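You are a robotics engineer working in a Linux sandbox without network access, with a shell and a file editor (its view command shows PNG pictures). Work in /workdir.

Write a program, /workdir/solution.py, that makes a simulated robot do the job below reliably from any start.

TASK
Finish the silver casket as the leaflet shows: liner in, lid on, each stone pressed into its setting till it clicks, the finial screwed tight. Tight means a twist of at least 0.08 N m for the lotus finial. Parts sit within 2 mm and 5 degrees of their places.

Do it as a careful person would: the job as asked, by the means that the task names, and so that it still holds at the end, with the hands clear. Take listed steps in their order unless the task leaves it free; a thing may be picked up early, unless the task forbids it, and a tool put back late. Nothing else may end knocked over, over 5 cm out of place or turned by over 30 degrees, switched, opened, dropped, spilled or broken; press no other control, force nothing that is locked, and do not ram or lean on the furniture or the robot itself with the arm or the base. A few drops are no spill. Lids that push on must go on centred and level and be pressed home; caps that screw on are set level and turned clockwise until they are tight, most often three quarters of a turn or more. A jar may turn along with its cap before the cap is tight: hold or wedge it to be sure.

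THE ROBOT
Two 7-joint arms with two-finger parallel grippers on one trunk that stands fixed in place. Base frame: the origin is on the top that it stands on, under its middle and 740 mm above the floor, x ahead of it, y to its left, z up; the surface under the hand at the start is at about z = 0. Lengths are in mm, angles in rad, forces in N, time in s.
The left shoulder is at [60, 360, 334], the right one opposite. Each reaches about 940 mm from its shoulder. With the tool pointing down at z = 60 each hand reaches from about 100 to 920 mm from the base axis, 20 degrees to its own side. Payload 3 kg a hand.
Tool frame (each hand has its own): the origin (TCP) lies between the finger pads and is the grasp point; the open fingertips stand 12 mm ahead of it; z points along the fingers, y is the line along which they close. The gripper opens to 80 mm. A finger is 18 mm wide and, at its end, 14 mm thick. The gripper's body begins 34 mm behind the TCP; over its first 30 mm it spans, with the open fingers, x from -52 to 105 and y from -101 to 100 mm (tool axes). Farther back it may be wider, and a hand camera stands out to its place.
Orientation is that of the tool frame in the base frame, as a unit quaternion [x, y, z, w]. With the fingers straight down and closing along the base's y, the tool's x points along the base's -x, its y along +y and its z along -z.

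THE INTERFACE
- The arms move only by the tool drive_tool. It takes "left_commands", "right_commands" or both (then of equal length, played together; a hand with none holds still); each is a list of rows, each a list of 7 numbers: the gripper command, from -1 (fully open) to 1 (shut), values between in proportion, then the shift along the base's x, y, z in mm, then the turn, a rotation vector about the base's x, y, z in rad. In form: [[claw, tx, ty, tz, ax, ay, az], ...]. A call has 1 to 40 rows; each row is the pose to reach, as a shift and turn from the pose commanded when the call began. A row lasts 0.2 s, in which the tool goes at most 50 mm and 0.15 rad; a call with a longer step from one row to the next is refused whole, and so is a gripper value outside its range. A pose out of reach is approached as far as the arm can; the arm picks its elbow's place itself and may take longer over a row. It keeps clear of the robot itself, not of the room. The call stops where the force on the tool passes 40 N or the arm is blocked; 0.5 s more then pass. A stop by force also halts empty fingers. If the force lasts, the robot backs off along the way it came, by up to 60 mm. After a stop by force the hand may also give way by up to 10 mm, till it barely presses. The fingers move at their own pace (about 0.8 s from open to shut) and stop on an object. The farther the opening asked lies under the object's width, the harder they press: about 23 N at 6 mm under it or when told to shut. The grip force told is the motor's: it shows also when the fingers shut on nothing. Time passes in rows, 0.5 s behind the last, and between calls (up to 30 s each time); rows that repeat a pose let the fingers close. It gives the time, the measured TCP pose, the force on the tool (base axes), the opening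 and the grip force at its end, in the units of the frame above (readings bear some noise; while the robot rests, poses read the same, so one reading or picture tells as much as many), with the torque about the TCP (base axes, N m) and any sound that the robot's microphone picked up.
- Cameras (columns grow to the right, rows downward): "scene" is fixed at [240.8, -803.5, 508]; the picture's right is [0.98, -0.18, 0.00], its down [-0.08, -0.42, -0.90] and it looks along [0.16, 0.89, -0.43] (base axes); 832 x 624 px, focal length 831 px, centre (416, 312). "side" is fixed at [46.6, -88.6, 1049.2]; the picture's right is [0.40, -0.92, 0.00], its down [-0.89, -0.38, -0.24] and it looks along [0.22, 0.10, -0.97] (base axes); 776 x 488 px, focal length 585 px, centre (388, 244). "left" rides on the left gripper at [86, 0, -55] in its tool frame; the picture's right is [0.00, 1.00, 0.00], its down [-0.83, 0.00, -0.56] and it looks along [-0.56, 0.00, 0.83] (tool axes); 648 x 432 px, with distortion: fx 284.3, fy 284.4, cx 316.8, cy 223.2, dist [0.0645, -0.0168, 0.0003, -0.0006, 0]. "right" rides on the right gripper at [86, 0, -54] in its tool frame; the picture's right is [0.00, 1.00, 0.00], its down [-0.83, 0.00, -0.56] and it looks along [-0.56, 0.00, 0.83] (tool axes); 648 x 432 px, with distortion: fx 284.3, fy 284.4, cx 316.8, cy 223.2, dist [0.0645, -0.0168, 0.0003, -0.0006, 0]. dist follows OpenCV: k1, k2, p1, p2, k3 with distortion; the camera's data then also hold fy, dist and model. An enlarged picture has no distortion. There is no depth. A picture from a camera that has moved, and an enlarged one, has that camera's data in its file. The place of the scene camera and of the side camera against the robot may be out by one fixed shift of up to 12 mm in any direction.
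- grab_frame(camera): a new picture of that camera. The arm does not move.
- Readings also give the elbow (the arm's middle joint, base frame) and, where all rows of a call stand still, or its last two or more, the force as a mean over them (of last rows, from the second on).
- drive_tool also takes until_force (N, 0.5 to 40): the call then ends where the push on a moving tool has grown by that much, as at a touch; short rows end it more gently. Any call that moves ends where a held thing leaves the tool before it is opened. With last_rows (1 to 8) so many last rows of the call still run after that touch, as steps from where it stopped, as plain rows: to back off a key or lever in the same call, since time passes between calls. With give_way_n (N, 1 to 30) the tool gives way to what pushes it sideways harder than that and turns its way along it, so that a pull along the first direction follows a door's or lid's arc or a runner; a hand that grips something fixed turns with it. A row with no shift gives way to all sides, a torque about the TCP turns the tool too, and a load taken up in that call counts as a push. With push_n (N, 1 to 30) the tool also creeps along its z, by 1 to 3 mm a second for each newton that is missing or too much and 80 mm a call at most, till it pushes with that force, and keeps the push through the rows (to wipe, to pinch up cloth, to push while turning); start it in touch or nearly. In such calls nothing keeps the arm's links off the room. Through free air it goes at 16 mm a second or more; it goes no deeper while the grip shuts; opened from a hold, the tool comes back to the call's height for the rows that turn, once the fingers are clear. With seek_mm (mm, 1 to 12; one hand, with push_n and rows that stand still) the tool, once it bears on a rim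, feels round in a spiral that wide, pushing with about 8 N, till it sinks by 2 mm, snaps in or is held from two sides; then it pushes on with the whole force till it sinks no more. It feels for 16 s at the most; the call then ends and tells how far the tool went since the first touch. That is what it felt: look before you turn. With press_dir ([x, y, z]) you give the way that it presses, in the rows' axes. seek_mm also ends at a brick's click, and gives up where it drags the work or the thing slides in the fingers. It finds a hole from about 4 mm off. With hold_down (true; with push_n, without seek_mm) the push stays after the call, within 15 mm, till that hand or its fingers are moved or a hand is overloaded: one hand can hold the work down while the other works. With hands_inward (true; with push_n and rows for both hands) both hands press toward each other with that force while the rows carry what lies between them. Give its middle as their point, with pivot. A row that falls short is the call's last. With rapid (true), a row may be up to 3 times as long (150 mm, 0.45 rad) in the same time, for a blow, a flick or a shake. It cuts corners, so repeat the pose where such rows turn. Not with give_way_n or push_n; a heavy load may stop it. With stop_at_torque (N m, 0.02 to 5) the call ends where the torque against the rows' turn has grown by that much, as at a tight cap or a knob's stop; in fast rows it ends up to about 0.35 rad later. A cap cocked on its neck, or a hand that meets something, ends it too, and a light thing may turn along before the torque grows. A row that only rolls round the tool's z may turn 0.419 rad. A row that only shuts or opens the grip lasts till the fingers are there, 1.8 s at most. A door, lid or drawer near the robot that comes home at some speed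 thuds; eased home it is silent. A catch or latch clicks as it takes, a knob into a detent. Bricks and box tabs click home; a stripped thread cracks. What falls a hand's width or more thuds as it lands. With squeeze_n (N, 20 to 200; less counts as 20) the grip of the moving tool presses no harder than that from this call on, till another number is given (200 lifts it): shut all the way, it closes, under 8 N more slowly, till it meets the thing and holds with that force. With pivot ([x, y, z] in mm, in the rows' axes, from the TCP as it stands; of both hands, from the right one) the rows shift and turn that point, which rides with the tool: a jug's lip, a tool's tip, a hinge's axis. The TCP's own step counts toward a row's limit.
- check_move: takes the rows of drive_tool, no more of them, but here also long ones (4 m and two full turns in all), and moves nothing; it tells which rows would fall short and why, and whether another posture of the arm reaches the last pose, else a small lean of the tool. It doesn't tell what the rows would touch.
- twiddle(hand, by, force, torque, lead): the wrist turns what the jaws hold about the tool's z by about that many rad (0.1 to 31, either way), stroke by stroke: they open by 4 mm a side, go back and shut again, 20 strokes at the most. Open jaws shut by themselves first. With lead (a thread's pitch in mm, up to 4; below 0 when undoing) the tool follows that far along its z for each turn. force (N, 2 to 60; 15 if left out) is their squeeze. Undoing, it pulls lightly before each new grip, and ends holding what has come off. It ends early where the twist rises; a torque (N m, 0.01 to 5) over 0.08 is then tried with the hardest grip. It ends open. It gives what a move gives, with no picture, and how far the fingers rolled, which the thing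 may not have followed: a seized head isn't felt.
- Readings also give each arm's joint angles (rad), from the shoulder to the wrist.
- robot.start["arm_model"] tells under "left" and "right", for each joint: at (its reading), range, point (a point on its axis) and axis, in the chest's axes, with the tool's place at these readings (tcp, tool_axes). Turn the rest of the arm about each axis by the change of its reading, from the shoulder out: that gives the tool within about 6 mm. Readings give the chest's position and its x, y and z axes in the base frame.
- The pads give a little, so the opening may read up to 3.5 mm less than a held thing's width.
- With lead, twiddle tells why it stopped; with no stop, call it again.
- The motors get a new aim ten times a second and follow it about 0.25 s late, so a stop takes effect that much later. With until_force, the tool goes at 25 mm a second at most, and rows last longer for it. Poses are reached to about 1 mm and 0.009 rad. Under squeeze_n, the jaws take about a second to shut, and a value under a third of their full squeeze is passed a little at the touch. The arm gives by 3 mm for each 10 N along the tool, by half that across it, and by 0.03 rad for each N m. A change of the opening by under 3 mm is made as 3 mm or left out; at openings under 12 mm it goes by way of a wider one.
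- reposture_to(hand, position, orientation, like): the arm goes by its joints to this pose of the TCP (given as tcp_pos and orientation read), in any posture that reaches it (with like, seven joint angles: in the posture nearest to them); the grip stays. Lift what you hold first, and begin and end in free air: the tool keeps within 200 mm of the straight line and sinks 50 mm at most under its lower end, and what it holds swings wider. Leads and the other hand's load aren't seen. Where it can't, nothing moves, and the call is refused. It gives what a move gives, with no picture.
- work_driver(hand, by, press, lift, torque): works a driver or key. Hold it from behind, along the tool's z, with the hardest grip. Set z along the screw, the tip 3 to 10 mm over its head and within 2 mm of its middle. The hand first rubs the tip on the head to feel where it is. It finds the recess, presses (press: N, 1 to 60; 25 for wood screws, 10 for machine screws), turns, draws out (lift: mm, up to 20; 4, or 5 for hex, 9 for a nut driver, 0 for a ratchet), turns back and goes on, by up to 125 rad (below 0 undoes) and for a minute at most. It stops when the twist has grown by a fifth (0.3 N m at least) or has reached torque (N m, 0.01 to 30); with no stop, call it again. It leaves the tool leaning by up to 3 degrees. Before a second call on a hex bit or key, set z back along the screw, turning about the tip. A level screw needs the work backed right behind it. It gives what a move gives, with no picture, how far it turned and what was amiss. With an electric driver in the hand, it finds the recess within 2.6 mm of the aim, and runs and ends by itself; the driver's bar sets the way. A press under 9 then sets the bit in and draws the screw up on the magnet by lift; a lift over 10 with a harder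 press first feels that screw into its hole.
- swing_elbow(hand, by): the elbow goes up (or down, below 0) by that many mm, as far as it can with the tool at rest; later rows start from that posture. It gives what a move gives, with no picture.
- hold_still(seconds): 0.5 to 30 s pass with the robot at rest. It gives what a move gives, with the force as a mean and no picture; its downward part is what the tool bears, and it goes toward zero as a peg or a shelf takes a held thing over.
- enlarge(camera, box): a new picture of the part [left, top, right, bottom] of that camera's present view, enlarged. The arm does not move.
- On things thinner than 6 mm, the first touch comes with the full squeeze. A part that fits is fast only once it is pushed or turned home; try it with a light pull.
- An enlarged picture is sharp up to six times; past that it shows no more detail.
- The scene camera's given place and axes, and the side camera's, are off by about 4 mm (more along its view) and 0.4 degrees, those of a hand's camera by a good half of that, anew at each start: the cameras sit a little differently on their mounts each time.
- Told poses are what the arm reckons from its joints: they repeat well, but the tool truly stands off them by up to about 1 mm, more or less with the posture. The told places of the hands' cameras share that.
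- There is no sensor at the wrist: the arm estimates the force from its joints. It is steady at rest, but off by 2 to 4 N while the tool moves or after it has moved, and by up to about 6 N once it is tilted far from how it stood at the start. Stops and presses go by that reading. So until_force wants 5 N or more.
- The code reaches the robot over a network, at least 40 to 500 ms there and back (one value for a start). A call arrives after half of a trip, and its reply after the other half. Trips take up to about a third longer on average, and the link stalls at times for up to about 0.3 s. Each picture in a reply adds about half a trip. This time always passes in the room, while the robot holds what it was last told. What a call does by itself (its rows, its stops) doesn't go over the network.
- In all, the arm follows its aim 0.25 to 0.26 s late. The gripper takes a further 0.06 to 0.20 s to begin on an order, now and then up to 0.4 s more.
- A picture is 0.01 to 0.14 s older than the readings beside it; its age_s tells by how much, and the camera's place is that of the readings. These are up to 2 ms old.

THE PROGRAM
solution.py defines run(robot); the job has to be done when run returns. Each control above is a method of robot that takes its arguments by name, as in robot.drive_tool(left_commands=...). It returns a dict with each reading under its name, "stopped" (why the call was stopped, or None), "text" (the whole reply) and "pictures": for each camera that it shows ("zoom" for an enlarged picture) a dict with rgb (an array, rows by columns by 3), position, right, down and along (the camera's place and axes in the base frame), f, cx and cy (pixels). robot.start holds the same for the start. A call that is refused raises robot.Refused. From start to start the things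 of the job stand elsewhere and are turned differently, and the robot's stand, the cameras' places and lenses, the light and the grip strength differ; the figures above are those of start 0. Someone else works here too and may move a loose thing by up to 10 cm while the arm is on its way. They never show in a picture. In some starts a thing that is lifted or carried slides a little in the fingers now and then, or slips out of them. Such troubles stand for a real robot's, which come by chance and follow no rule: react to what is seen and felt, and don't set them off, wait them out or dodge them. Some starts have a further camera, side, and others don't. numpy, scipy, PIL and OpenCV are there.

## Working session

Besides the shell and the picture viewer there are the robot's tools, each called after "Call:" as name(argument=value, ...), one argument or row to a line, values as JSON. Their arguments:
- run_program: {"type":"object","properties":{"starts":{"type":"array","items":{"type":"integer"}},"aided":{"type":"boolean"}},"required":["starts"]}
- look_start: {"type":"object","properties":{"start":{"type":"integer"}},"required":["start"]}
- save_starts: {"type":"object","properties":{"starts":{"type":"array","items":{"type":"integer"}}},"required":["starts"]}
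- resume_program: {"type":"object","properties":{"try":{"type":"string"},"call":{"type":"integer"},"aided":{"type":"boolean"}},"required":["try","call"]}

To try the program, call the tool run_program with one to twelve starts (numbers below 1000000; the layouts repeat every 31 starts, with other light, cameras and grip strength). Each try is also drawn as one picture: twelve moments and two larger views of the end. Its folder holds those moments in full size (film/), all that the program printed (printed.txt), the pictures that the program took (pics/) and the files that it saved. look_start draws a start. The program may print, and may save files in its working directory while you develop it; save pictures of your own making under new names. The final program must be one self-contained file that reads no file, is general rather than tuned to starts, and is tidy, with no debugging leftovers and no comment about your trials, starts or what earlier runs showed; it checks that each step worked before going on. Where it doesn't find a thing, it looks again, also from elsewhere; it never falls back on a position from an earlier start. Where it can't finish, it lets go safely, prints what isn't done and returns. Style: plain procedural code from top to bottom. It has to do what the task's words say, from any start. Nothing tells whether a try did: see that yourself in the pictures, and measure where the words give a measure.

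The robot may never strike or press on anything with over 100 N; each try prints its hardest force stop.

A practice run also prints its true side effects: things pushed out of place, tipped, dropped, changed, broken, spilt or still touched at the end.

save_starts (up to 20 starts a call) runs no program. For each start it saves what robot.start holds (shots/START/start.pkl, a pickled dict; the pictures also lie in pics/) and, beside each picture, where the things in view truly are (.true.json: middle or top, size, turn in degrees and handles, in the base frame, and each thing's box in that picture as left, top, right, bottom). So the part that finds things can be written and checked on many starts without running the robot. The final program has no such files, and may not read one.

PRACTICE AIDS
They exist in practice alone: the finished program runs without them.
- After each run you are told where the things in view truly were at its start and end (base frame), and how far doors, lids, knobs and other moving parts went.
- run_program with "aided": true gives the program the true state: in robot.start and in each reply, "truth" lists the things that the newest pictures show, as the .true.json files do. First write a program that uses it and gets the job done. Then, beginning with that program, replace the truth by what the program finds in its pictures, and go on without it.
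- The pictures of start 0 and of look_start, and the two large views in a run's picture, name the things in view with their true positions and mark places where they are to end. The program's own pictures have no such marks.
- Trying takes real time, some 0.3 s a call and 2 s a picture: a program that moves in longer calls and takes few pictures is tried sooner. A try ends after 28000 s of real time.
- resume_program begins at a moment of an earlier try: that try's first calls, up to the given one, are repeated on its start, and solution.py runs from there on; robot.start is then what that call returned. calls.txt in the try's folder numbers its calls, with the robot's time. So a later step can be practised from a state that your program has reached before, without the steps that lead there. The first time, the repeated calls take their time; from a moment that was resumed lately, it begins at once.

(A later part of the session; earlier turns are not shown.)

View /workdir/v/m.png

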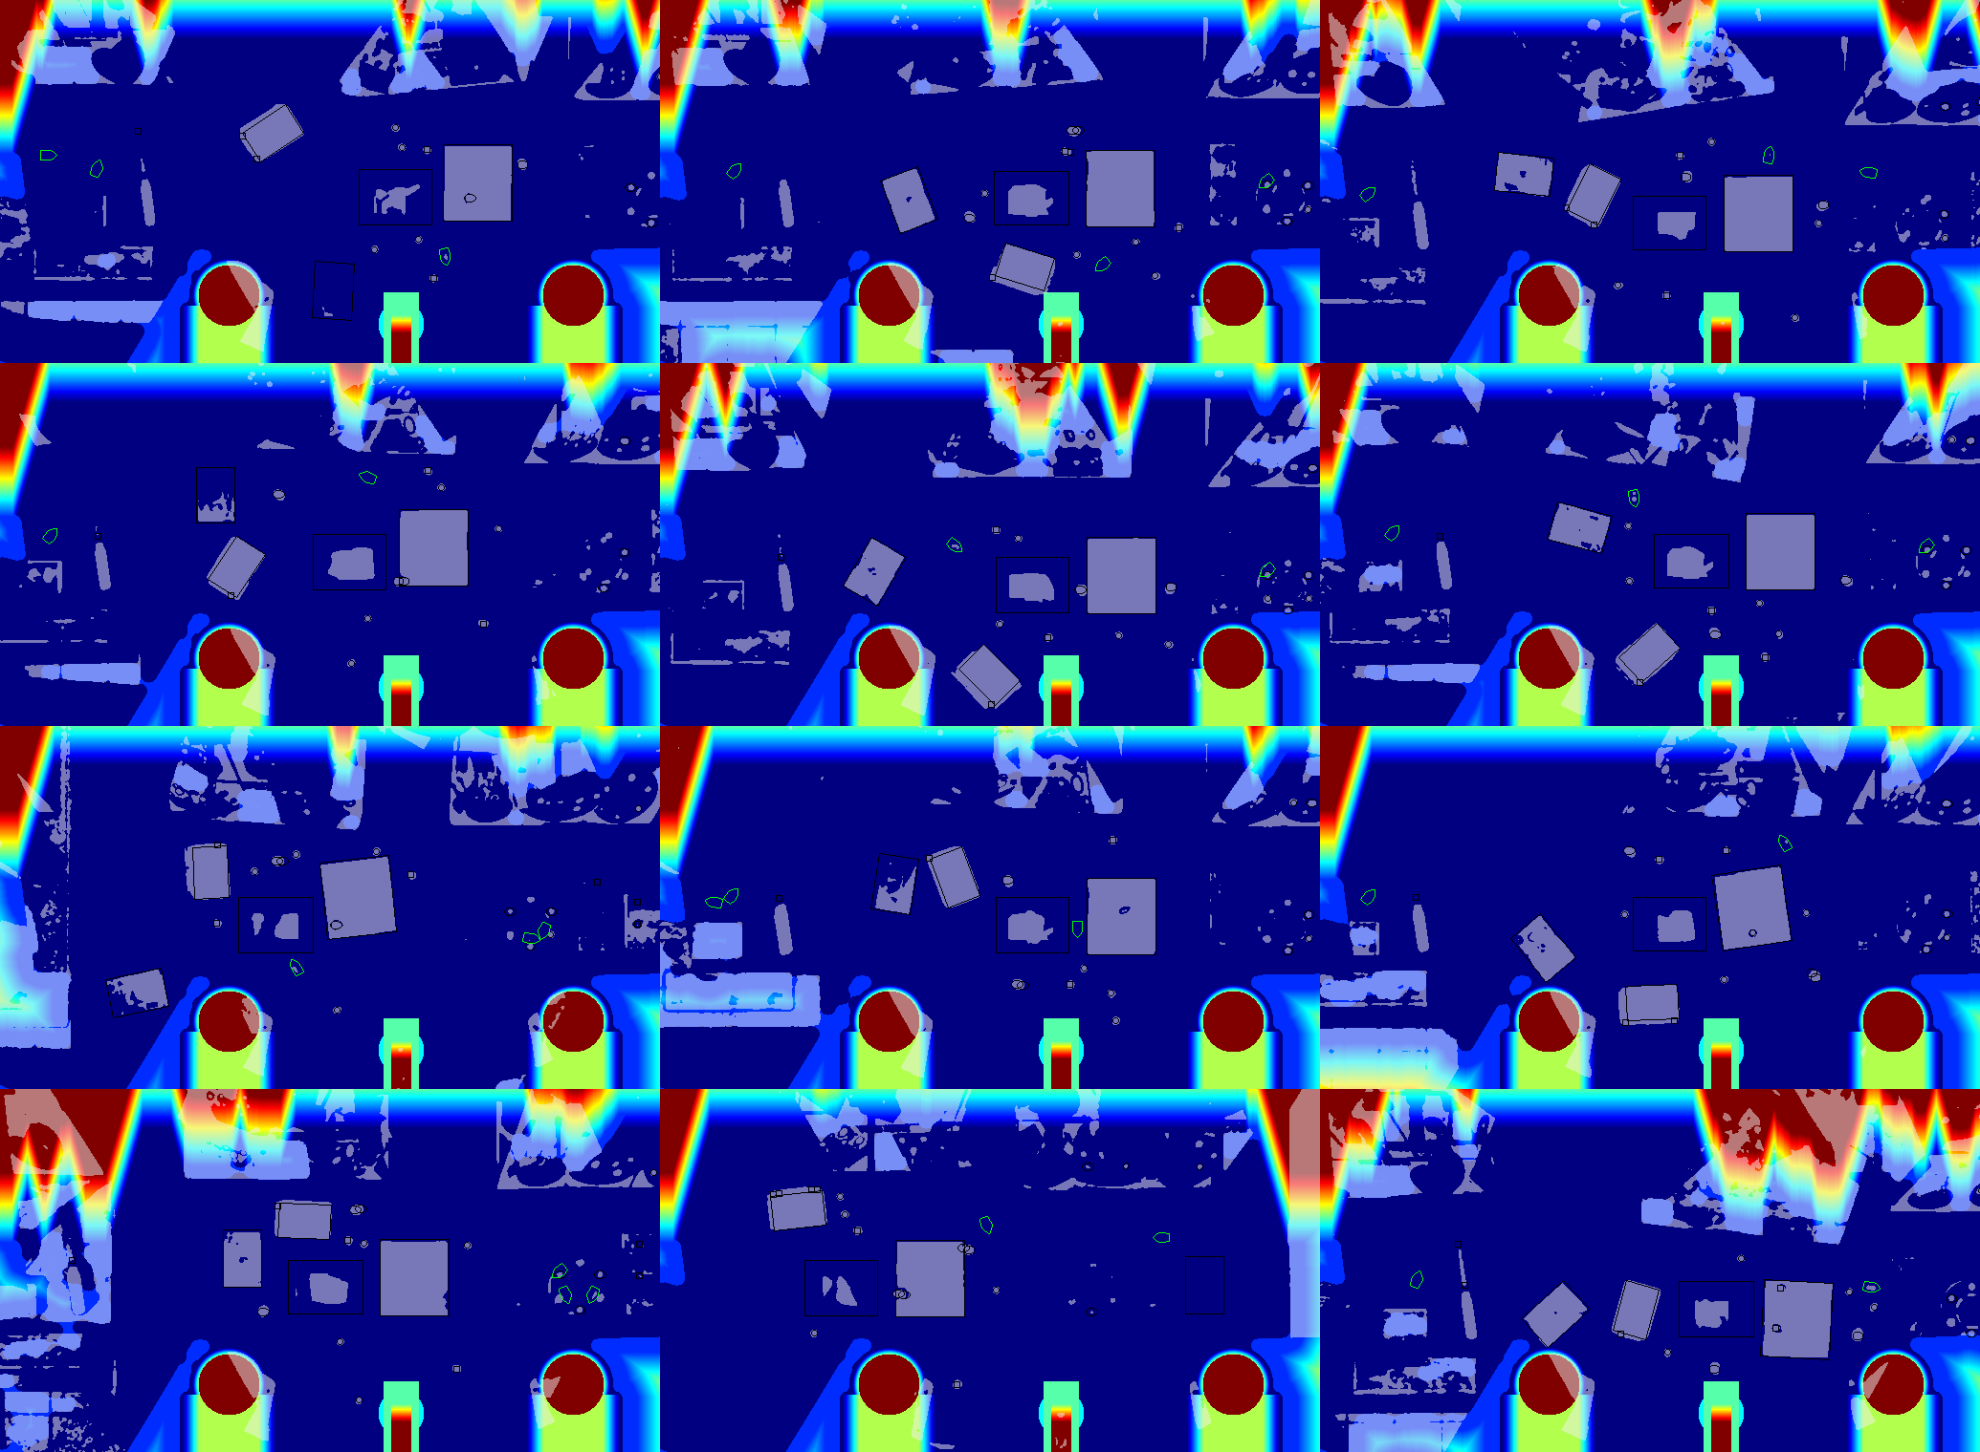

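```bash
cd /workdir; ls dev dev/src runs; wc -l dev/src/*.py; cat dev/build.sh
```

```text
dev:
base.py
build.sh
c1.py
c2.py
c3.py
c4.py
c5.py
c6.py
e1.py
e2.py
e3.py
e4.py
e5.py
e6.py
e7.py
e8.py
e9.py
k004.npy
lid004.npy
mont.py
off.py
sol.py
src
t.py
t_survey.py
vis.py

dev/src:
00_head.py
05_parts.py
10_kin.py
20_room.py
30_move.py
40_see.py
50_survey.py
90_main.py
99_trace.py

runs:
003_start1
004_start1
005_start1
006_start1
007_start1
008_start1
009_start1
010_start1
011_start1
012_start0
012_start28
013_start0
013_start1
013_start10
013_start11
013_start12
013_start14
013_start19
013_start25
013_start28
013_start3
013_start30
013_start6
   81 dev/src/00_head.py
   56 dev/src/05_parts.py
   66 dev/src/10_kin.py
   86 dev/src/20_room.py
  164 dev/src/30_move.py
   63 dev/src/40_see.py
  128 dev/src/50_survey.py
   26 dev/src/90_main.py
    6 dev/src/99_trace.py
  676 total
#!/bin/bash
# build.sh [final]  -> /workdir/solution.py (and dev/sol.py for offline use)
cd /workdir/dev
cat src/*.py > sol.py
if [ "$1" = final ]; then grep -v '#D$' sol.py > ../solution.py; else cp sol.py ../solution.py; fi
[ -n "$2" ] && cat "$2" >> ../solution.py
python3 -c "import ast;ast.parse(open('/workdir/solution.py').read())"
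```

```bash
cd /workdir; cat dev/src/00_head.py dev/src/05_parts.py dev/src/10_kin.py dev/src/20_room.py
```

```text
"""Finish the silver casket: liner in, lid on, stones pressed home, finial screwed tight.

Lengths are in mm and angles in degrees (joint angles in rad). Poses are 4x4 matrices.
A part's own frame has its origin in the middle of its underside and z up.
"""
import cv2
import numpy as np
from scipy.optimize import least_squares
from scipy.spatial.transform import Rotation

HANDS = ("left", "right")
SIDE = {"left": 1, "right": -1}
FINGERTIP = 12.0        # how far the fingertips stand ahead of the grasp point
TRANSIT = 190.0         # least height of the grasp point on the way from place to place

state = {}              # the robot, its latest readings and what is known of the bench


class Stuck(Exception):
    """The job cannot go on."""


# ---------------------------------------------------------------- geometry

def pose(position=(0, 0, 0), axes=np.eye(3)):
    T = np.eye(4)
    T[:3, :3], T[:3, 3] = axes, position
    return T


def shift(x=0.0, y=0.0, z=0.0):
    return pose((x, y, z))


def turn(x=0.0, y=0.0, z=0.0):
    return pose(axes=Rotation.from_rotvec([x, y, z], degrees=True).as_matrix())


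def inverse(T):
    return pose(-T[:3, :3].T @ T[:3, 3], T[:3, :3].T)


def apply(T, points):
    return np.asarray(points, float) @ T[:3, :3].T + T[:3, 3]


def unit(v):
    return v / (np.linalg.norm(v, axis=-1, keepdims=True) + 1e-12)


def downward(yaw, tilt=0.0):
    """A tool that points down, leaning toward the heading yaw by tilt (camera side up)."""
    return turn(z=yaw) @ turn(y=180 + tilt)


def heading(T):
    return np.degrees(np.arctan2(T[1, 0], T[0, 0]))


def lean(T):
    return np.degrees(np.arccos(np.clip(T[2, 2], -1, 1)))


def difference(A, B):
    """The shift and the rotation vector (rad) that take pose A to pose B."""
    return B[:3, 3] - A[:3, 3], Rotation.from_matrix(B[:3, :3] @ A[:3, :3].T).as_rotvec()


def apart(A, B):
    step, spin = difference(A, B)
    return np.linalg.norm(step), np.degrees(np.linalg.norm(spin))


def at_height(T, z):
    return shift(z=z - T[2, 3]) @ T


def lattice(xs, ys, zs):
    return np.stack(np.meshgrid(xs, ys, zs, indexing="ij"), -1).reshape(-1, 3).astype(float)


# ---------------------------------------------------------------- the parts' shapes
# Edges are arrays of points, each with the direction of the edge there.

def rectangle(a, b, z, centre=(0, 0), spacing=3.0):
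    corners = np.array([[a, b, z], [-a, b, z], [-a, -b, z], [a, -b, z]], float) + [*centre, 0]
    return np.vstack([line(p, q, spacing) for p, q in zip(corners, np.roll(corners, -1, 0))])


def line(p, q, spacing=3.0):
    p, q = np.array(p, float), np.array(q, float)
    count = max(2, round(np.linalg.norm(q - p) / spacing))
    share = (np.arange(count)[:, None] + 0.5) / count
    return np.stack([p + share * (q - p), np.tile(unit(q - p), (count, 1))], 1)


def oval(a, b, z, centre=(0, 0), count=16):
    angle = np.arange(count) * 2 * np.pi / count
    points = np.c_[centre[0] + a * np.cos(angle), centre[1] + b * np.sin(angle), np.full(count, z)]
    return np.stack([points, unit(np.c_[-a * np.sin(angle), b * np.cos(angle), 0 * angle])], 1)


def block(a, b, z, centre=(0, 0)):
    return lattice([-a, a], [-b, b], [0, z]) + [*centre, 0]


def layered(outline, profile):
    """The corners of a solid whose outline is scaled as the profile says at each height."""
    return np.vstack([outline * [scale, scale, 0] + [0, 0, z] for scale, z in profile])


LID_TOP = 10.0          # the lid's top face, over the lid's underside
BOSS_TOP = 24.0
STONES = ("turquoise", "amethyst", "garnet")
SETTINGS = {"turquoise": [(31, 0), (-31, 0)], "amethyst": [(0, 29), (0, -29)],
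            "garnet": [(46, 29), (46, -29), (-46, 29), (-46, -29)]}
HUES = {"turquoise": (-1, 1, 0), "amethyst": (0, -1, 1), "garnet": (1, -1, 0)}   # weights of log RGB
FINIAL_PROFILE = [(9, 0), (9, 9), (10.3, 12), (10.3, 20), (7.8, 26), (3, 31), (0.8, 34)]
CORNERS = {
    "turquoise": layered(oval(8, 11, 0)[:, 0], [(1, 0), (1, 6.3), (0.9, 8.7), (0.45, 11)]),
    "amethyst": layered(block(6.5, 6.5, 0)[::2], [(1, 0), (1, 6), (0.7, 10)]),
    "garnet": layered(oval(6, 6, 0)[:, 0], [(1, 0), (1, 6.5), (0.88, 8), (0.45, 10)]),
    "finial": layered(oval(1, 1, 0, count=24)[:, 0], FINIAL_PROFILE)}
SOLIDS = {
    "casket": [block(77, 57, 12), block(59, 41, 52)],
    "liner": [block(54, 36, 28)],
    "lid": [block(59, 41, LID_TOP + 3.4), layered(oval(8, 8, 0)[:, 0], [(1, 0), (1, BOSS_TOP)]), block(2.5, 2.5, 32)],
    "board": [block(72.5, 80, 8)],
    **{kind: [corners] for kind, corners in CORNERS.items()}}
EDGES = {
    "casket": np.vstack([rectangle(58, 40, 52), rectangle(56, 38, 52)]),
    "liner": np.vstack([rectangle(54, 36, 27.5), rectangle(24, 33, 27.5, (27, 0)), rectangle(24, 33, 27.5, (-27, 0))]),
    "lid": np.vstack([rectangle(59, 41, LID_TOP - 1.05)]
                     + [rectangle(12.5, 7, LID_TOP, (x, y), 1.8) for x in (23.5, -23.5) for y in (29, -29)]),
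    "board": rectangle(72.5, 80, 8)}


# ---------------------------------------------------------------- the arms' kinematics

def forward(hand, q):
    """Tool positions and axes, and each joint's point and axis, for rows of joint angles."""
    model = state["arms"][hand]
    R = np.tile(np.eye(3), (len(q), 1, 1))
    origin = np.tile(state["chest"], (len(q), 1))
    points, axes = [], []
    for j in range(7):
        axis, point = unit(np.array(model["axis"][j])), np.array(model["point"][j])
        points.append(R @ point + origin)
        axes.append(R @ axis)
        K = np.cross(np.eye(3), axis)
        angle = (q[:, j] - model["at"][j])[:, None, None]
        R = R @ (np.eye(3) + np.sin(angle) * K + (1 - np.cos(angle)) * (K @ K))
        origin = points[-1] - R @ point
    return (R @ np.array(model["tcp"]) + origin, R @ np.array(model["tool_axes"]).T,
            np.stack(points, 1), np.stack(axes, 1))


def strain(hand, q):
    """How awkward postures are (near joint limits, twisted), and the gradient of that."""
    low, high = np.array(state["arms"][hand]["range"]).T
    under, over = np.exp((low - q) / 0.15), np.exp((q - high) / 0.15)
    twist = np.array([0, 0, 0.1, 0, 0.1, 0, 0])
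    return (4 * (under + over) + twist * q * q).sum(1), 4 * (over - under) / 0.15 + 2 * twist * q


def solve_joints(hand, targets, q, rounds, relax=0.0):
    """Damped least squares from the rows of q to the targets; also tells which got there."""
    low, high = np.array(state["arms"][hand]["range"]).T
    for k in range(rounds):
        tcp, R, points, axes = forward(hand, q)
        spin = 0.5 * np.cross(R, targets[:, :3, :3], axis=1).sum(2)
        error = np.c_[(targets[:, :3, 3] - tcp) / 300, spin]
        J = np.concatenate([np.cross(axes, tcp[:, None] - points) / 300, axes], 2)
        drift = np.clip(-relax * (k < rounds - 5) * strain(hand, q)[1], -0.1, 0.1)
        wanted = error - (drift[:, None] @ J)[:, 0]
        normal = J.transpose(0, 2, 1) @ J + 3e-4 * np.eye(6)
        step = drift + (J @ np.linalg.solve(normal, wanted[..., None]))[..., 0]
        step /= np.maximum(1, np.abs(step).max(1, keepdims=True) / 0.4)
        q = np.clip(q + step, low + 0.07, high - 0.07)
    facing = (R * targets[:, :3, :3]).sum((1, 2)) > 2
    return q, facing & (np.linalg.norm(error, axis=1) < 0.004)


def postures(hand, targets):
    """For each tool pose the easiest posture that keeps the arm clear, and its cost."""
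    low, high = np.array(state["arms"][hand]["range"]).T
    seeds = np.array([[0, 0.1, a, 2.4, b, 0.9, 0] for a in (0, -1, 1) for b in (0, -1.5, 1.5)])
    goals = np.repeat(np.array(targets), len(seeds), 0)
    q = np.tile(seeds, (len(targets), 1))
    tcp, R, points, axes = forward(hand, q)
    have, want = (tcp - points[:, 0]) @ [1, 1j, 0], (goals[:, :3, 3] - points[:, 0]) @ [1, 1j, 0]
    q[:, 0] = axes[:, 0, 2] * np.angle(want / have)
    tcp, R, points, axes = forward(hand, q)
    roll = np.arctan2((goals[:, :3, 0] * np.cross(axes[:, 6], R[:, :, 0])).sum(1),
                      (goals[:, :3, 0] * R[:, :, 0]).sum(1))
    middle = (low[6] + high[6]) / 2
    q[:, 6] = (roll - middle + np.pi) % (2 * np.pi) + middle - np.pi
    q, reached = solve_joints(hand, goals, np.clip(q, low, high), 28, relax=0.15)
    cost = np.where(reached & (arm_clearance(hand, q) > 0), strain(hand, q)[0], np.inf)
    cost, q = cost.reshape(len(targets), -1), q.reshape(len(targets), -1, 7)
    return q[np.arange(len(q)), cost.argmin(1)], cost.min(1)


# ---------------------------------------------------------------- keeping clear of things

CELL = 2.0                                  # the bench is mapped in squares of this size
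MAP_X, MAP_Y = np.meshgrid(np.arange(-200, 800, CELL), np.arange(-900, 900, CELL), indexing="ij")

HAND_BODY = np.vstack([
    lattice([-14, 0, 14], np.linspace(-100, 100, 19), [-34]),
    lattice([-22, 22], np.linspace(-102, 102, 19), [-62, -110]),
    lattice([-52, -40, -29], [-22, -8, 8, 22], [-44, -66, -89]),
    *[lattice([x], [-17, 0, 17], [z]) for x, z in ((93, -47), (102, -60), (111, -73), (74, -61), (50, -85))],
    lattice([-60, 0, 60], [-60, 0, 60], [-108, -170])])


def finger_points(opening):
    tip = lattice(np.linspace(-9, 9, 5), opening / 2 + np.linspace(0.5, 14.5, 4), [FINGERTIP, 4, -6])
    root = lattice([-10, 0, 10], opening / 2 + np.array([14, 20, 26]), [-22])
    return np.vstack([tip, root, tip * [1, -1, 1], root * [1, -1, 1]])


def cells(points):
    """The map's row and column under each point."""
    i = np.rint((points[..., 0] - MAP_X[0, 0]) / CELL).astype(int)
    j = np.rint((points[..., 1] - MAP_Y[0, 0]) / CELL).astype(int)
    return i.clip(0, MAP_X.shape[0] - 1), j.clip(0, MAP_X.shape[1] - 1)


def disc(radius):
    return cv2.getStructuringElement(cv2.MORPH_ELLIPSE, (2 * round(radius / CELL) + 1,) * 2)


def footprint(points):
    """The map's squares under the convex hull of the points."""
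    mask = np.zeros(MAP_X.shape, np.uint8)
    i, j = cells(points)
    cv2.fillConvexPoly(mask, cv2.convexHull(np.c_[j, i].astype(np.int32)), 1)
    return mask > 0


def robot_heights():
    """The heights of the robot's own fixed parts: camera post, its leaning pole, arm bases."""
    x, y = MAP_X, np.abs(MAP_Y)
    return np.max([
        95.0 * (np.hypot(x, y) < 48),
        117.0 * ((x < 67) & (y < 37)),
        (y < 22) * np.clip(115 + 3.7 * (20 - x), 0, 900),
        np.clip(10 * (77 - np.hypot(x - 60, y - 360)), 0, 140),
        400.0 * (np.hypot(x - 60, y - 360) < 64),
        np.clip(4 * (97 - np.abs(y - 360)), 0, 140) * (x < 40)], 0).astype(np.float32)


def map_obstacles(without=None):
    """Maps the height of all that stands on the bench, grown by several margins."""
    heights = state["ground"].copy()
    for part in state["parts"]:
        if part is not without and part["pose"] is not None:
            for block in SOLIDS[part["kind"]]:
                points = apply(part["pose"], block)
                heights = np.maximum(heights, footprint(points) * np.float32(points[:, 2].max()))
    state["heights"] = {margin: cv2.dilate(heights, disc(margin)) for margin in (2, 8, 16, 56)}


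def clearance(tools, points, margin):
    """For each tool pose, how far the lowest of its points stays over the obstacles."""
    tools = np.array(tools)
    placed = points @ tools[:, :3, :3].transpose(0, 2, 1) + tools[:, None, :3, 3]
    return (placed[..., 2] - state["heights"][margin][cells(placed)]).min(1)


def crowding(tools, opening):
    """A cost for each tool pose: none in the open, infinite where the hand would touch."""
    fingers = finger_points(opening)
    fits = (clearance(tools, fingers, 2) > 0.3) & (clearance(tools, HAND_BODY, 8) > 3)
    tight = (1.0 * (clearance(tools, fingers, 8) < 0.3) + 0.3 * (clearance(tools, fingers, 16) < 0.3)
             + 1.0 * (clearance(tools, HAND_BODY, 16) < 6) + 0.3 * (clearance(tools, HAND_BODY, 56) < 6))
    return np.where(fits, tight, np.inf)


def arm_clearance(hand, q):
    """For each posture, how far the forearm and the wrist stay over the obstacles."""
    points = forward(hand, q)[2]
    elbow, wrist, flange = points[:, 3], points[:, 4], points[:, 6]
    balls = np.stack([flange] + [wrist + k * (elbow - wrist) for k in (-0.05, 0.1, 0.25, 0.4)], 1)
    spare = (balls[..., 2] - 56 - state["heights"][56][cells(balls)]).min(1)
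    return np.minimum(spare, elbow[:, 2] - 330)
```

```bash
cd /workdir; cat dev/src/30_move.py dev/src/40_see.py dev/src/50_survey.py dev/src/90_main.py dev/src/99_trace.py
```

```text
# ---------------------------------------------------------------- moving

def call(control, **arguments):
    """Calls a control of the robot and keeps its readings and what was heard."""
    reply = getattr(state["robot"], control)(**arguments)
    if "left_tcp_pos" in reply:
        state["now"] = reply
    state["heard"] += str(reply.get("heard") or "")
    if reply.get("heard") or (reply.get("stopped") and "asked" not in reply["stopped"]): trace("!!", control, reply.get("heard"), (reply.get("stopped") or "")[:100])  #D
    return reply


def reading(hand, name):
    return np.array(state["now"][f"{hand}_{name}"], float)


def tool(hand):
    return pose(reading(hand, "tcp_pos"), Rotation.from_quat(reading(hand, "orientation")).as_matrix())


def rows_for(hand, step, spin, stride=45.0, rest=0):
    count = int(np.ceil(max(np.linalg.norm(step) / stride, np.linalg.norm(spin) / 0.14, 1)))
    count = min(count, 40 - rest)
    shares = [k / count for k in range(1, count + 1)] + [1.0] * rest
    claw = 1 - state["opening"][hand] / 40
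    return {f"{hand}_commands": [[float(v) for v in (claw, *step * s, *spin * s)] for s in shares]}


def nudge(hand, step, spin=(0, 0, 0), stride=45.0, rest=0, **options):
    """Shifts and turns the tool from where it was last sent. True if nothing stopped it."""
    rows = rows_for(hand, np.array(step, float), np.array(spin, float), stride, rest)
    return not call("drive_tool", **rows, **options)["stopped"]


def can_reach(hand, target):
    rows = rows_for(hand, *difference(tool(hand), target), stride=25.0)
    return "fall short" not in call("check_move", **rows)["text"]


def move(hand, target, **options):
    """Moves the tool in a straight line. True if it got there."""
    free = nudge(hand, *difference(tool(hand), target), **options)
    gap, angle = apart(tool(hand), target)
    if not (free and gap < 4 and angle < 2): trace("move fell short", hand, target[:3, 3], gap, angle, free)  #D
    return free and gap < 4 and angle < 2


def settle(hand, target, within=0.3):
    """Corrects the tool's pose until it reads as the target."""
    for _ in range(4):
        nudge(hand, *difference(tool(hand), target), stride=3.0, rest=2)
        gap, angle = apart(tool(hand), target)
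        if gap < within and angle < 0.4:
            break


def set_opening(hand, opening):
    state["opening"][hand] = float(np.clip(opening, 0, 80))
    nudge(hand, (0, 0, 0))


def lower(hand, depth, stride, force=6):
    """Lowers the tool by depth or until it touches. True if it touched."""
    return not nudge(hand, (0, 0, -depth), stride=stride, until_force=force)


def rise(hand, z):
    """Takes the tool straight up to the height z, as far as the arm can."""
    if tool(hand)[2, 3] < z - 3:
        nudge(hand, (0, 0, z - tool(hand)[2, 3]))


def swing_is_clear(hand, start, end):
    """Whether the hand and the arm stay well clear while the joints go from start to end."""
    q = np.linspace(start, end, 30)
    tcp, R, _, _ = forward(hand, q)
    tools = [pose(p, axes) for p, axes in zip(tcp, R)]
    load = lattice([-45, 0, 45], [-45, 0, 45], [40])
    return (clearance(tools, np.vstack([HAND_BODY, load]), 16).min() > 15
            and arm_clearance(hand, q).min() > -5)


def swing(hand, target, q):
    """Takes the arm by its joints to the target, in the posture q. True if it got there."""
    try:
        call("reposture_to", hand=hand, position=target[:3, 3].tolist(), like=q.tolist(),
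             orientation=Rotation.from_matrix(target[:3, :3]).as_quat().tolist())
    except state["robot"].Refused as refusal:
        trace("swing refused", hand, target[:3, 3], q, refusal)  #D
        return False
    if np.abs(reading(hand, "joint angles") - q).max() > .3: trace("posture differs", reading(hand, "joint angles"), q)  #D
    return apart(tool(hand), target)[0] < 5


def raised(hand, target, q, z):
    """The target and its posture carried straight up to the height z; None if out of reach."""
    top = at_height(target, max(z, target[2, 3]))
    for height in np.linspace(target[2, 3], top[2, 3], 5)[1:]:
        rows, reached = solve_joints(hand, at_height(target, height)[None], q[None], 9, relax=0.03)
        q = rows[0]
        if not reached[0]:
            return None
    return top, q


def swing_over(hand, target, q):
    """Takes the tool through free air to a place right over the target."""
    for z in (TRANSIT, TRANSIT + 80, TRANSIT + 170):
        way = raised(hand, target, q, z)
        if way is None:
            break
        rise(hand, z)
        if swing_is_clear(hand, reading(hand, "joint angles"), way[1]) and swing(hand, *way):
            return True
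    return False


def waypoint(hand, x, y):
    """Swings the hand to a high place on its own side."""
    target = shift(x, SIDE[hand] * y, 430) @ downward(SIDE[hand] * np.degrees(np.arctan2(y - 360, x - 60)))
    q = postures(hand, [target])[0][0]
    if not swing_over(hand, target, q):
        return hand_back_off(hand) and swing_over(hand, target, q)
    return True


def hand_back_off(hand):
    """Draws the hand up and toward the free middle of its reach."""
    rise(hand, 430)
    here = tool(hand)
    middle = np.array([430, SIDE[hand] * 250, 430])
    return move(hand, pose(middle, here[:3, :3]))


def park(hand):
    if not state["parked"][hand]:
        state["parked"][hand] = waypoint(hand, 170, 760)
    if not state["parked"][hand]:
        raise Stuck(f"the {hand} arm cannot be moved out of the way")


def travel(hand, target, q):
    """Parks the other arm and brings this one to the target from above. True if it got there."""
    park(HANDS[hand == "left"])
    state["parked"][hand] = False
    if not (swing_over(hand, target, q) or waypoint(hand, 450, 250) and swing_over(hand, target, q)):
        return False
    return apart(tool(hand), target)[0] < 2 or can_reach(hand, target) and move(hand, target)


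def travel_to_any(targets, costs=None, hands=HANDS):
    """Brings a hand to the easiest of the tool poses. Gives the hand, or None."""
    costs = crowding(targets, 40) + (0 if costs is None else np.array(costs))
    options = []
    for hand in hands:
        q, effort = postures(hand, targets)
        total = costs + effort + 0.7 * state["parked"][hand]
        options += [(total[i], hand, i, q[i]) for i in np.flatnonzero(np.isfinite(total))]
    for _, hand, i, q in sorted(options, key=lambda option: option[0])[:6]:
        if travel(hand, targets[i], q):
            return hand
    return None


# ---------------------------------------------------------------- pictures

def told_camera(picture):
    return pose(picture["position"], np.array([picture["right"], picture["down"], picture["along"]]).T)


def make_view(hand, picture):
    """A hand camera's picture, with the tool's pose and the calibrated camera's pose."""
    holder = told_camera(picture) @ inverse(state["told mount"][hand])
    smooth = cv2.GaussianBlur(np.asarray(picture["rgb"], np.float32), (0, 0), 0.8)
    return dict(picture, hand=hand, tool=holder, camera=holder @ state["mount"][hand],
                opening=float(reading(hand, "width")), log=np.log(smooth + 12))


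def project(view, points):
    """Where points of the base frame fall in a view, in pixels."""
    seen = apply(inverse(view["camera"]), points)
    depth = np.maximum(seen[..., 2], 1)
    x, y = seen[..., 0] / depth, seen[..., 1] / depth
    if view.get("dist") is not None:
        k1, k2, p1, p2, k3 = view["dist"]
        r2 = np.minimum(x * x + y * y, 2.5)
        gain = 1 + r2 * (k1 + r2 * (k2 + r2 * k3))
        x, y = (x * gain + 2 * p1 * x * y + p2 * (r2 + 2 * x * x),
                y * gain + 2 * p2 * x * y + p1 * (r2 + 2 * y * y))
    return np.stack([view["cx"] + view["f"] * x, view["cy"] + view.get("fy", view["f"]) * y], -1) - 0.5


def sample(image, pixels):
    """The image's values at an array of pixels (rows by columns by 2)."""
    return cv2.remap(image, pixels.astype(np.float32), None, cv2.INTER_LINEAR, borderMode=cv2.BORDER_REPLICATE)


def unobstructed(view):
    """The part of a view that the hand's own fingers leave free."""
    mask = np.zeros(view["log"].shape[:2], np.uint8)
    mask[5:-3, 4:-4] = 1
    inner = view["opening"] / 2 - 2
    for side in (1, -1):
        for block in (lattice([-11, 11], [inner, inner + 19], [-9, 12]),
                      np.vstack([lattice([-11, 11], [inner + 8, inner + 21], [-5]),
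                                 lattice([-12, 12], [inner + 14, inner + 32], [-40])])):
            outline = project(view, apply(view["tool"], block * [1, side, 1]))
            cv2.fillConvexPoly(mask, cv2.convexHull(outline.astype(np.int32)), 0)
    return mask


def wide_view(hand):
    return make_view(hand, call("grab_frame", camera=hand)["pictures"][hand])


def close_view(hand, centre, radius):
    """An enlarged view of a ball of that radius."""
    lens = dict(state["lens"][hand], camera=tool(hand) @ state["mount"][hand])
    ball = np.array(centre) + radius * np.vstack([lens["camera"][:3, :2].T, -lens["camera"][:3, :2].T])
    pixels = project(lens, ball)
    size = np.array(lens["rgb"].shape[1::-1])
    low = np.clip(pixels.min(0), 0, size - 40)
    high = np.clip(pixels.max(0), low + 40, size)
    reply = call("enlarge", camera=hand, box=[int(v) for v in (*low, *high)])
    return make_view(hand, reply["pictures"]["zoom"])


# ---------------------------------------------------------------- surveying the bench

def from_above(view, z):
    """A view's log colours on the map's squares at the height z, less the bench's own colour,
    and where the view shows them."""
    pixels = project(view, np.dstack([MAP_X, MAP_Y, np.full(MAP_X.shape, z)]))
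    colours, shown = sample(view["log"], pixels), sample(unobstructed(view), pixels) > 0
    middle = shown & (MAP_X > 40) & (MAP_X < 420) & (np.abs(MAP_Y) < 390)
    return colours - np.median(colours[middle if middle.sum() > 500 else shown], 0), shown


def consensus(maps, shown, share=0.5):
    """On each square, the value that this share of the views that show it stay under."""
    ordered = np.sort(np.where(shown, maps, np.inf), 0)
    place = np.maximum(np.sum(shown, 0) - 1, 0) * share
    pair = [np.take_along_axis(ordered, index.astype(int)[None], 0)[0] for index in (np.floor(place), np.ceil(place))]
    return np.where(np.any(shown, 0), (pair[0] + pair[1]) / 2, 0).astype(np.float32)


def edge_field(views, z):
    """The edges that the views agree on at the height z, their directions as doubled angles."""
    field, weight = 0, 0.5
    for view in views:
        colours, shown = from_above(view, z)
        gx, gy = cv2.Sobel(colours, -1, 0, 1) / 8, cv2.Sobel(colours, -1, 1, 0) / 8
        doubled = ((gx + 1j * gy) ** 2).mean(2)
        shown = cv2.erode(shown.astype(np.uint8), disc(2))
        field, weight = field + shown * doubled / (np.abs(doubled) + 0.04 ** 2), weight + shown
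    return field / weight


def outline_scores(field, edges, yaws):
    """For each square the best match of the edges with the field, and the yaw that gives it."""
    reach = int(np.abs(edges[:, 0, :2]).max() * 1.5 / CELL) + 2
    field = [cv2.GaussianBlur(part.astype(np.float32), (0, 0), 0.6) for part in (field.real, field.imag)]
    scores = []
    for yaw in yaws:
        points, along = (edges[..., :2] @ [1, 1j] * np.exp(1j * np.radians(yaw))).T
        kernel = np.zeros((2 * reach + 1,) * 2, np.complex64)
        np.add.at(kernel, (np.rint(points.real / CELL).astype(int) + reach,
                           np.rint(points.imag / CELL).astype(int) + reach), -along ** 2 / len(edges))
        scores.append(cv2.filter2D(field[0], -1, kernel.real.copy()) + cv2.filter2D(field[1], -1, kernel.imag.copy()))
    return np.max(scores, 0), np.array(yaws)[np.argmax(scores, 0)]


def peaks(scores, count, spacing, least):
    """The squares with the highest scores, at least spacing apart."""
    scores, found = scores.copy(), []
    while len(found) < count and scores.max() > least:
        at = np.unravel_index(scores.argmax(), scores.shape)
        found.append(at)
        scores[np.hypot(MAP_X - MAP_X[at], MAP_Y - MAP_Y[at]) < spacing] = -np.inf
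    return found


def covered(part, margin):
    mask = np.any([footprint(apply(part["pose"], solid)) for solid in SOLIDS[part["kind"]]], 0)
    return cv2.dilate(mask.astype(np.uint8), disc(margin)) > 0


def blurred(image, sigma):
    return cv2.GaussianBlur(image.astype(np.float32), (0, 0), sigma / CELL)


def clutter_heights(clutter):
    """Heights for things that are not part of the job: at least that of the links on their rest,
    more in the middle of wide things, and a slope behind the leaflets' front edges."""
    inside = cv2.distanceTransform(clutter.astype(np.uint8), cv2.DIST_L2, 3) * CELL
    run = cv2.blur(clutter.astype(np.float32), (1, 50), anchor=(0, 0))
    leaflet = clutter & (run > 0.85) & (MAP_X > 330) | (MAP_X > 600)
    front, across = MAP_X[leaflet.argmax(0), 0], MAP_Y[0]
    front = (front[None] + 3.5 * np.abs(across[:, None] - across[None])).min(1)
    slope = np.clip(1.45 * (MAP_X - front + 5), 0, 272) + 900.0 * (MAP_X > 690)
    return np.max([43.0 * clutter, np.clip(1.4 * inside, 0, 210), slope], 0).astype(np.float32)


def read_bench(views, known):
    """Finds the things of the job that are not among the known ones. Gives them, likeliest
    first, and the heights of all else."""
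    colours, shown = map(np.array, zip(*[from_above(view, 6) for view in views]))
    bright = consensus(colours.mean(3), shown, 0.4)
    hues = {kind: consensus(colours @ np.float32(hue), shown) for kind, hue in HUES.items()}
    free = (MAP_X > -45) & (MAP_X < 520) & shown.any(0) & (robot_heights() < 30)
    found = []
    for kind in ("casket", "liner", "board", "lid"):
        if kind in [part["kind"] for part in known]:
            continue
        scores, yaws = outline_scores(edge_field(views, EDGES[kind][0, 0, 2]), EDGES[kind], range(0, 180, 3))
        if kind == "liner":
            scores *= blurred(hues["amethyst"], 15) > 0.25
        else:
            scores *= blurred(bright, 15) > 0.15
        for part in known + found:
            scores[covered(part, 20)] = 0
        for at in peaks(scores * free, 1, 60, 0.15):
            found.append(dict(kind=kind, score=scores[at], pose=shift(MAP_X[at], MAP_Y[at]) @ turn(z=yaws[at])))
            state.setdefault("dbg", {})[kind] = [round(float(scores[a]), 2) for a in peaks(scores * free, 2, 40, 0)]  #D

    strange = (blurred(bright, 2) > 0.55) | (blurred(np.abs(hues["garnet"]), 2) > 0.2) | (blurred(np.abs(hues["amethyst"]), 2) > 0.27)
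    state["strange"] = strange.copy()  #D
    clutter = strange | ~shown.any(0)
    for part in known + found:
        clutter &= ~covered(part, 10)
    clutter &= cv2.dilate(robot_heights(), disc(6)) == 0
    clutter = cv2.morphologyEx(clutter.astype(np.uint8), cv2.MORPH_CLOSE, disc(2))
    clutter = cv2.morphologyEx(clutter, cv2.MORPH_OPEN, disc(14))
    clutter = cv2.morphologyEx(clutter, cv2.MORPH_CLOSE, disc(16)) > 0
    ground = np.maximum(clutter_heights(clutter), robot_heights())

    free &= ground < 12
    for part in known + found:
        if part["kind"] != "board":
            free &= ~covered(part, 2)
    for kind in STONES:
        scores = (blurred(hues[kind], 3) - blurred(hues[kind], 14)) * free
        for at in peaks(scores, 6, 12, 0.15):
            found.append(dict(kind=kind, score=scores[at], pose=shift(MAP_X[at], MAP_Y[at])))
    flank = np.array([[z - 16, radius, 0] for radius, z in FINIAL_PROFILE])
    outline = np.vstack([line(p * [1, side, 1], q * [1, side, 1], 2) for p, q in zip(flank, flank[1:]) for side in (1, -1)]
                        + [line((-16, -9, 0), (-16, 9, 0), 2)])
    scores, yaws = outline_scores(edge_field(views, 12), outline, range(0, 360, 10))
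    scores *= free & (blurred(np.max(list(hues.values()), 0), 4) < 0.25)
    for at in peaks(scores, 3, 25, 0.1):
        lying = shift(MAP_X[at], MAP_Y[at], 10.3) @ turn(z=yaws[at]) @ shift(x=-16) @ turn(y=90)
        found.append(dict(kind="finial", score=scores[at], pose=lying))
    return found, ground


def begin(robot):
    start = robot.start
    state.clear()
    state.update(robot=robot, now=start, heard="", parts=[], arms=start["arm_model"],
                 chest=np.array(start["chest position"], float),
                 opening={hand: 80.0 for hand in HANDS}, parked={hand: False for hand in HANDS})
    state["lens"] = {hand: start["pictures"][hand] for hand in HANDS}
    state["told mount"] = {hand: inverse(tool(hand)) @ told_camera(state["lens"][hand]) for hand in HANDS}
    state["mount"] = dict(state["told mount"])
    state["ground"] = np.maximum(robot_heights(), np.clip(1.5 * (MAP_X - 400), 90, 275) + 900 * (MAP_X > 740)).astype(np.float32)
    map_obstacles()

def run(robot):
    begin(robot)
    for hand in HANDS:
        trace(hand_back_off(hand))
    for hand, spots in (("right", ((370,-330),(370,-90),(180,-150))), ("left", ((180,150),(370,150),(370,400),(260,620)))):
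        for k,(x,y) in enumerate(spots):
            targets = [shift(x, y, 370) @ downward(yaw, 28) @ shift(-86, 0, 54) for yaw in range(0, 360, 30)]
            h = travel_to_any(targets, hands=[hand])
            trace(hand, x, y, h, heading(tool(hand)), reading(hand, "joint angles"))
            if k == 0:
                for w,box in ((80,(140,270,500,425)),(8,(240,280,400,415))):
                    set_opening(hand, w); r=call("hold_still",seconds=.5); robot.enlarge(camera=hand, box=list(box)); trace('width',hand,reading(hand,'width'))
            robot.grab_frame(camera=hand)
    trace(state["now"].get("stops so far"))
np.set_printoptions(precision=2, suppress=True, linewidth=200)  #D
def trace(*words):  #D
    line = " ".join([f"[{state.get('now',{}).get('time_s',0):6.1f}]"] + [str(round(float(w), 2) if isinstance(w, (float, np.floating)) else w) for w in words])  #D
    if state.get("offline"): print(line)  #D
    else: open("trace.txt", "a").write(line + "\n")  #D
def show(T): return np.r_[T[:3, 3], heading(T), lean(T)]  #D
```

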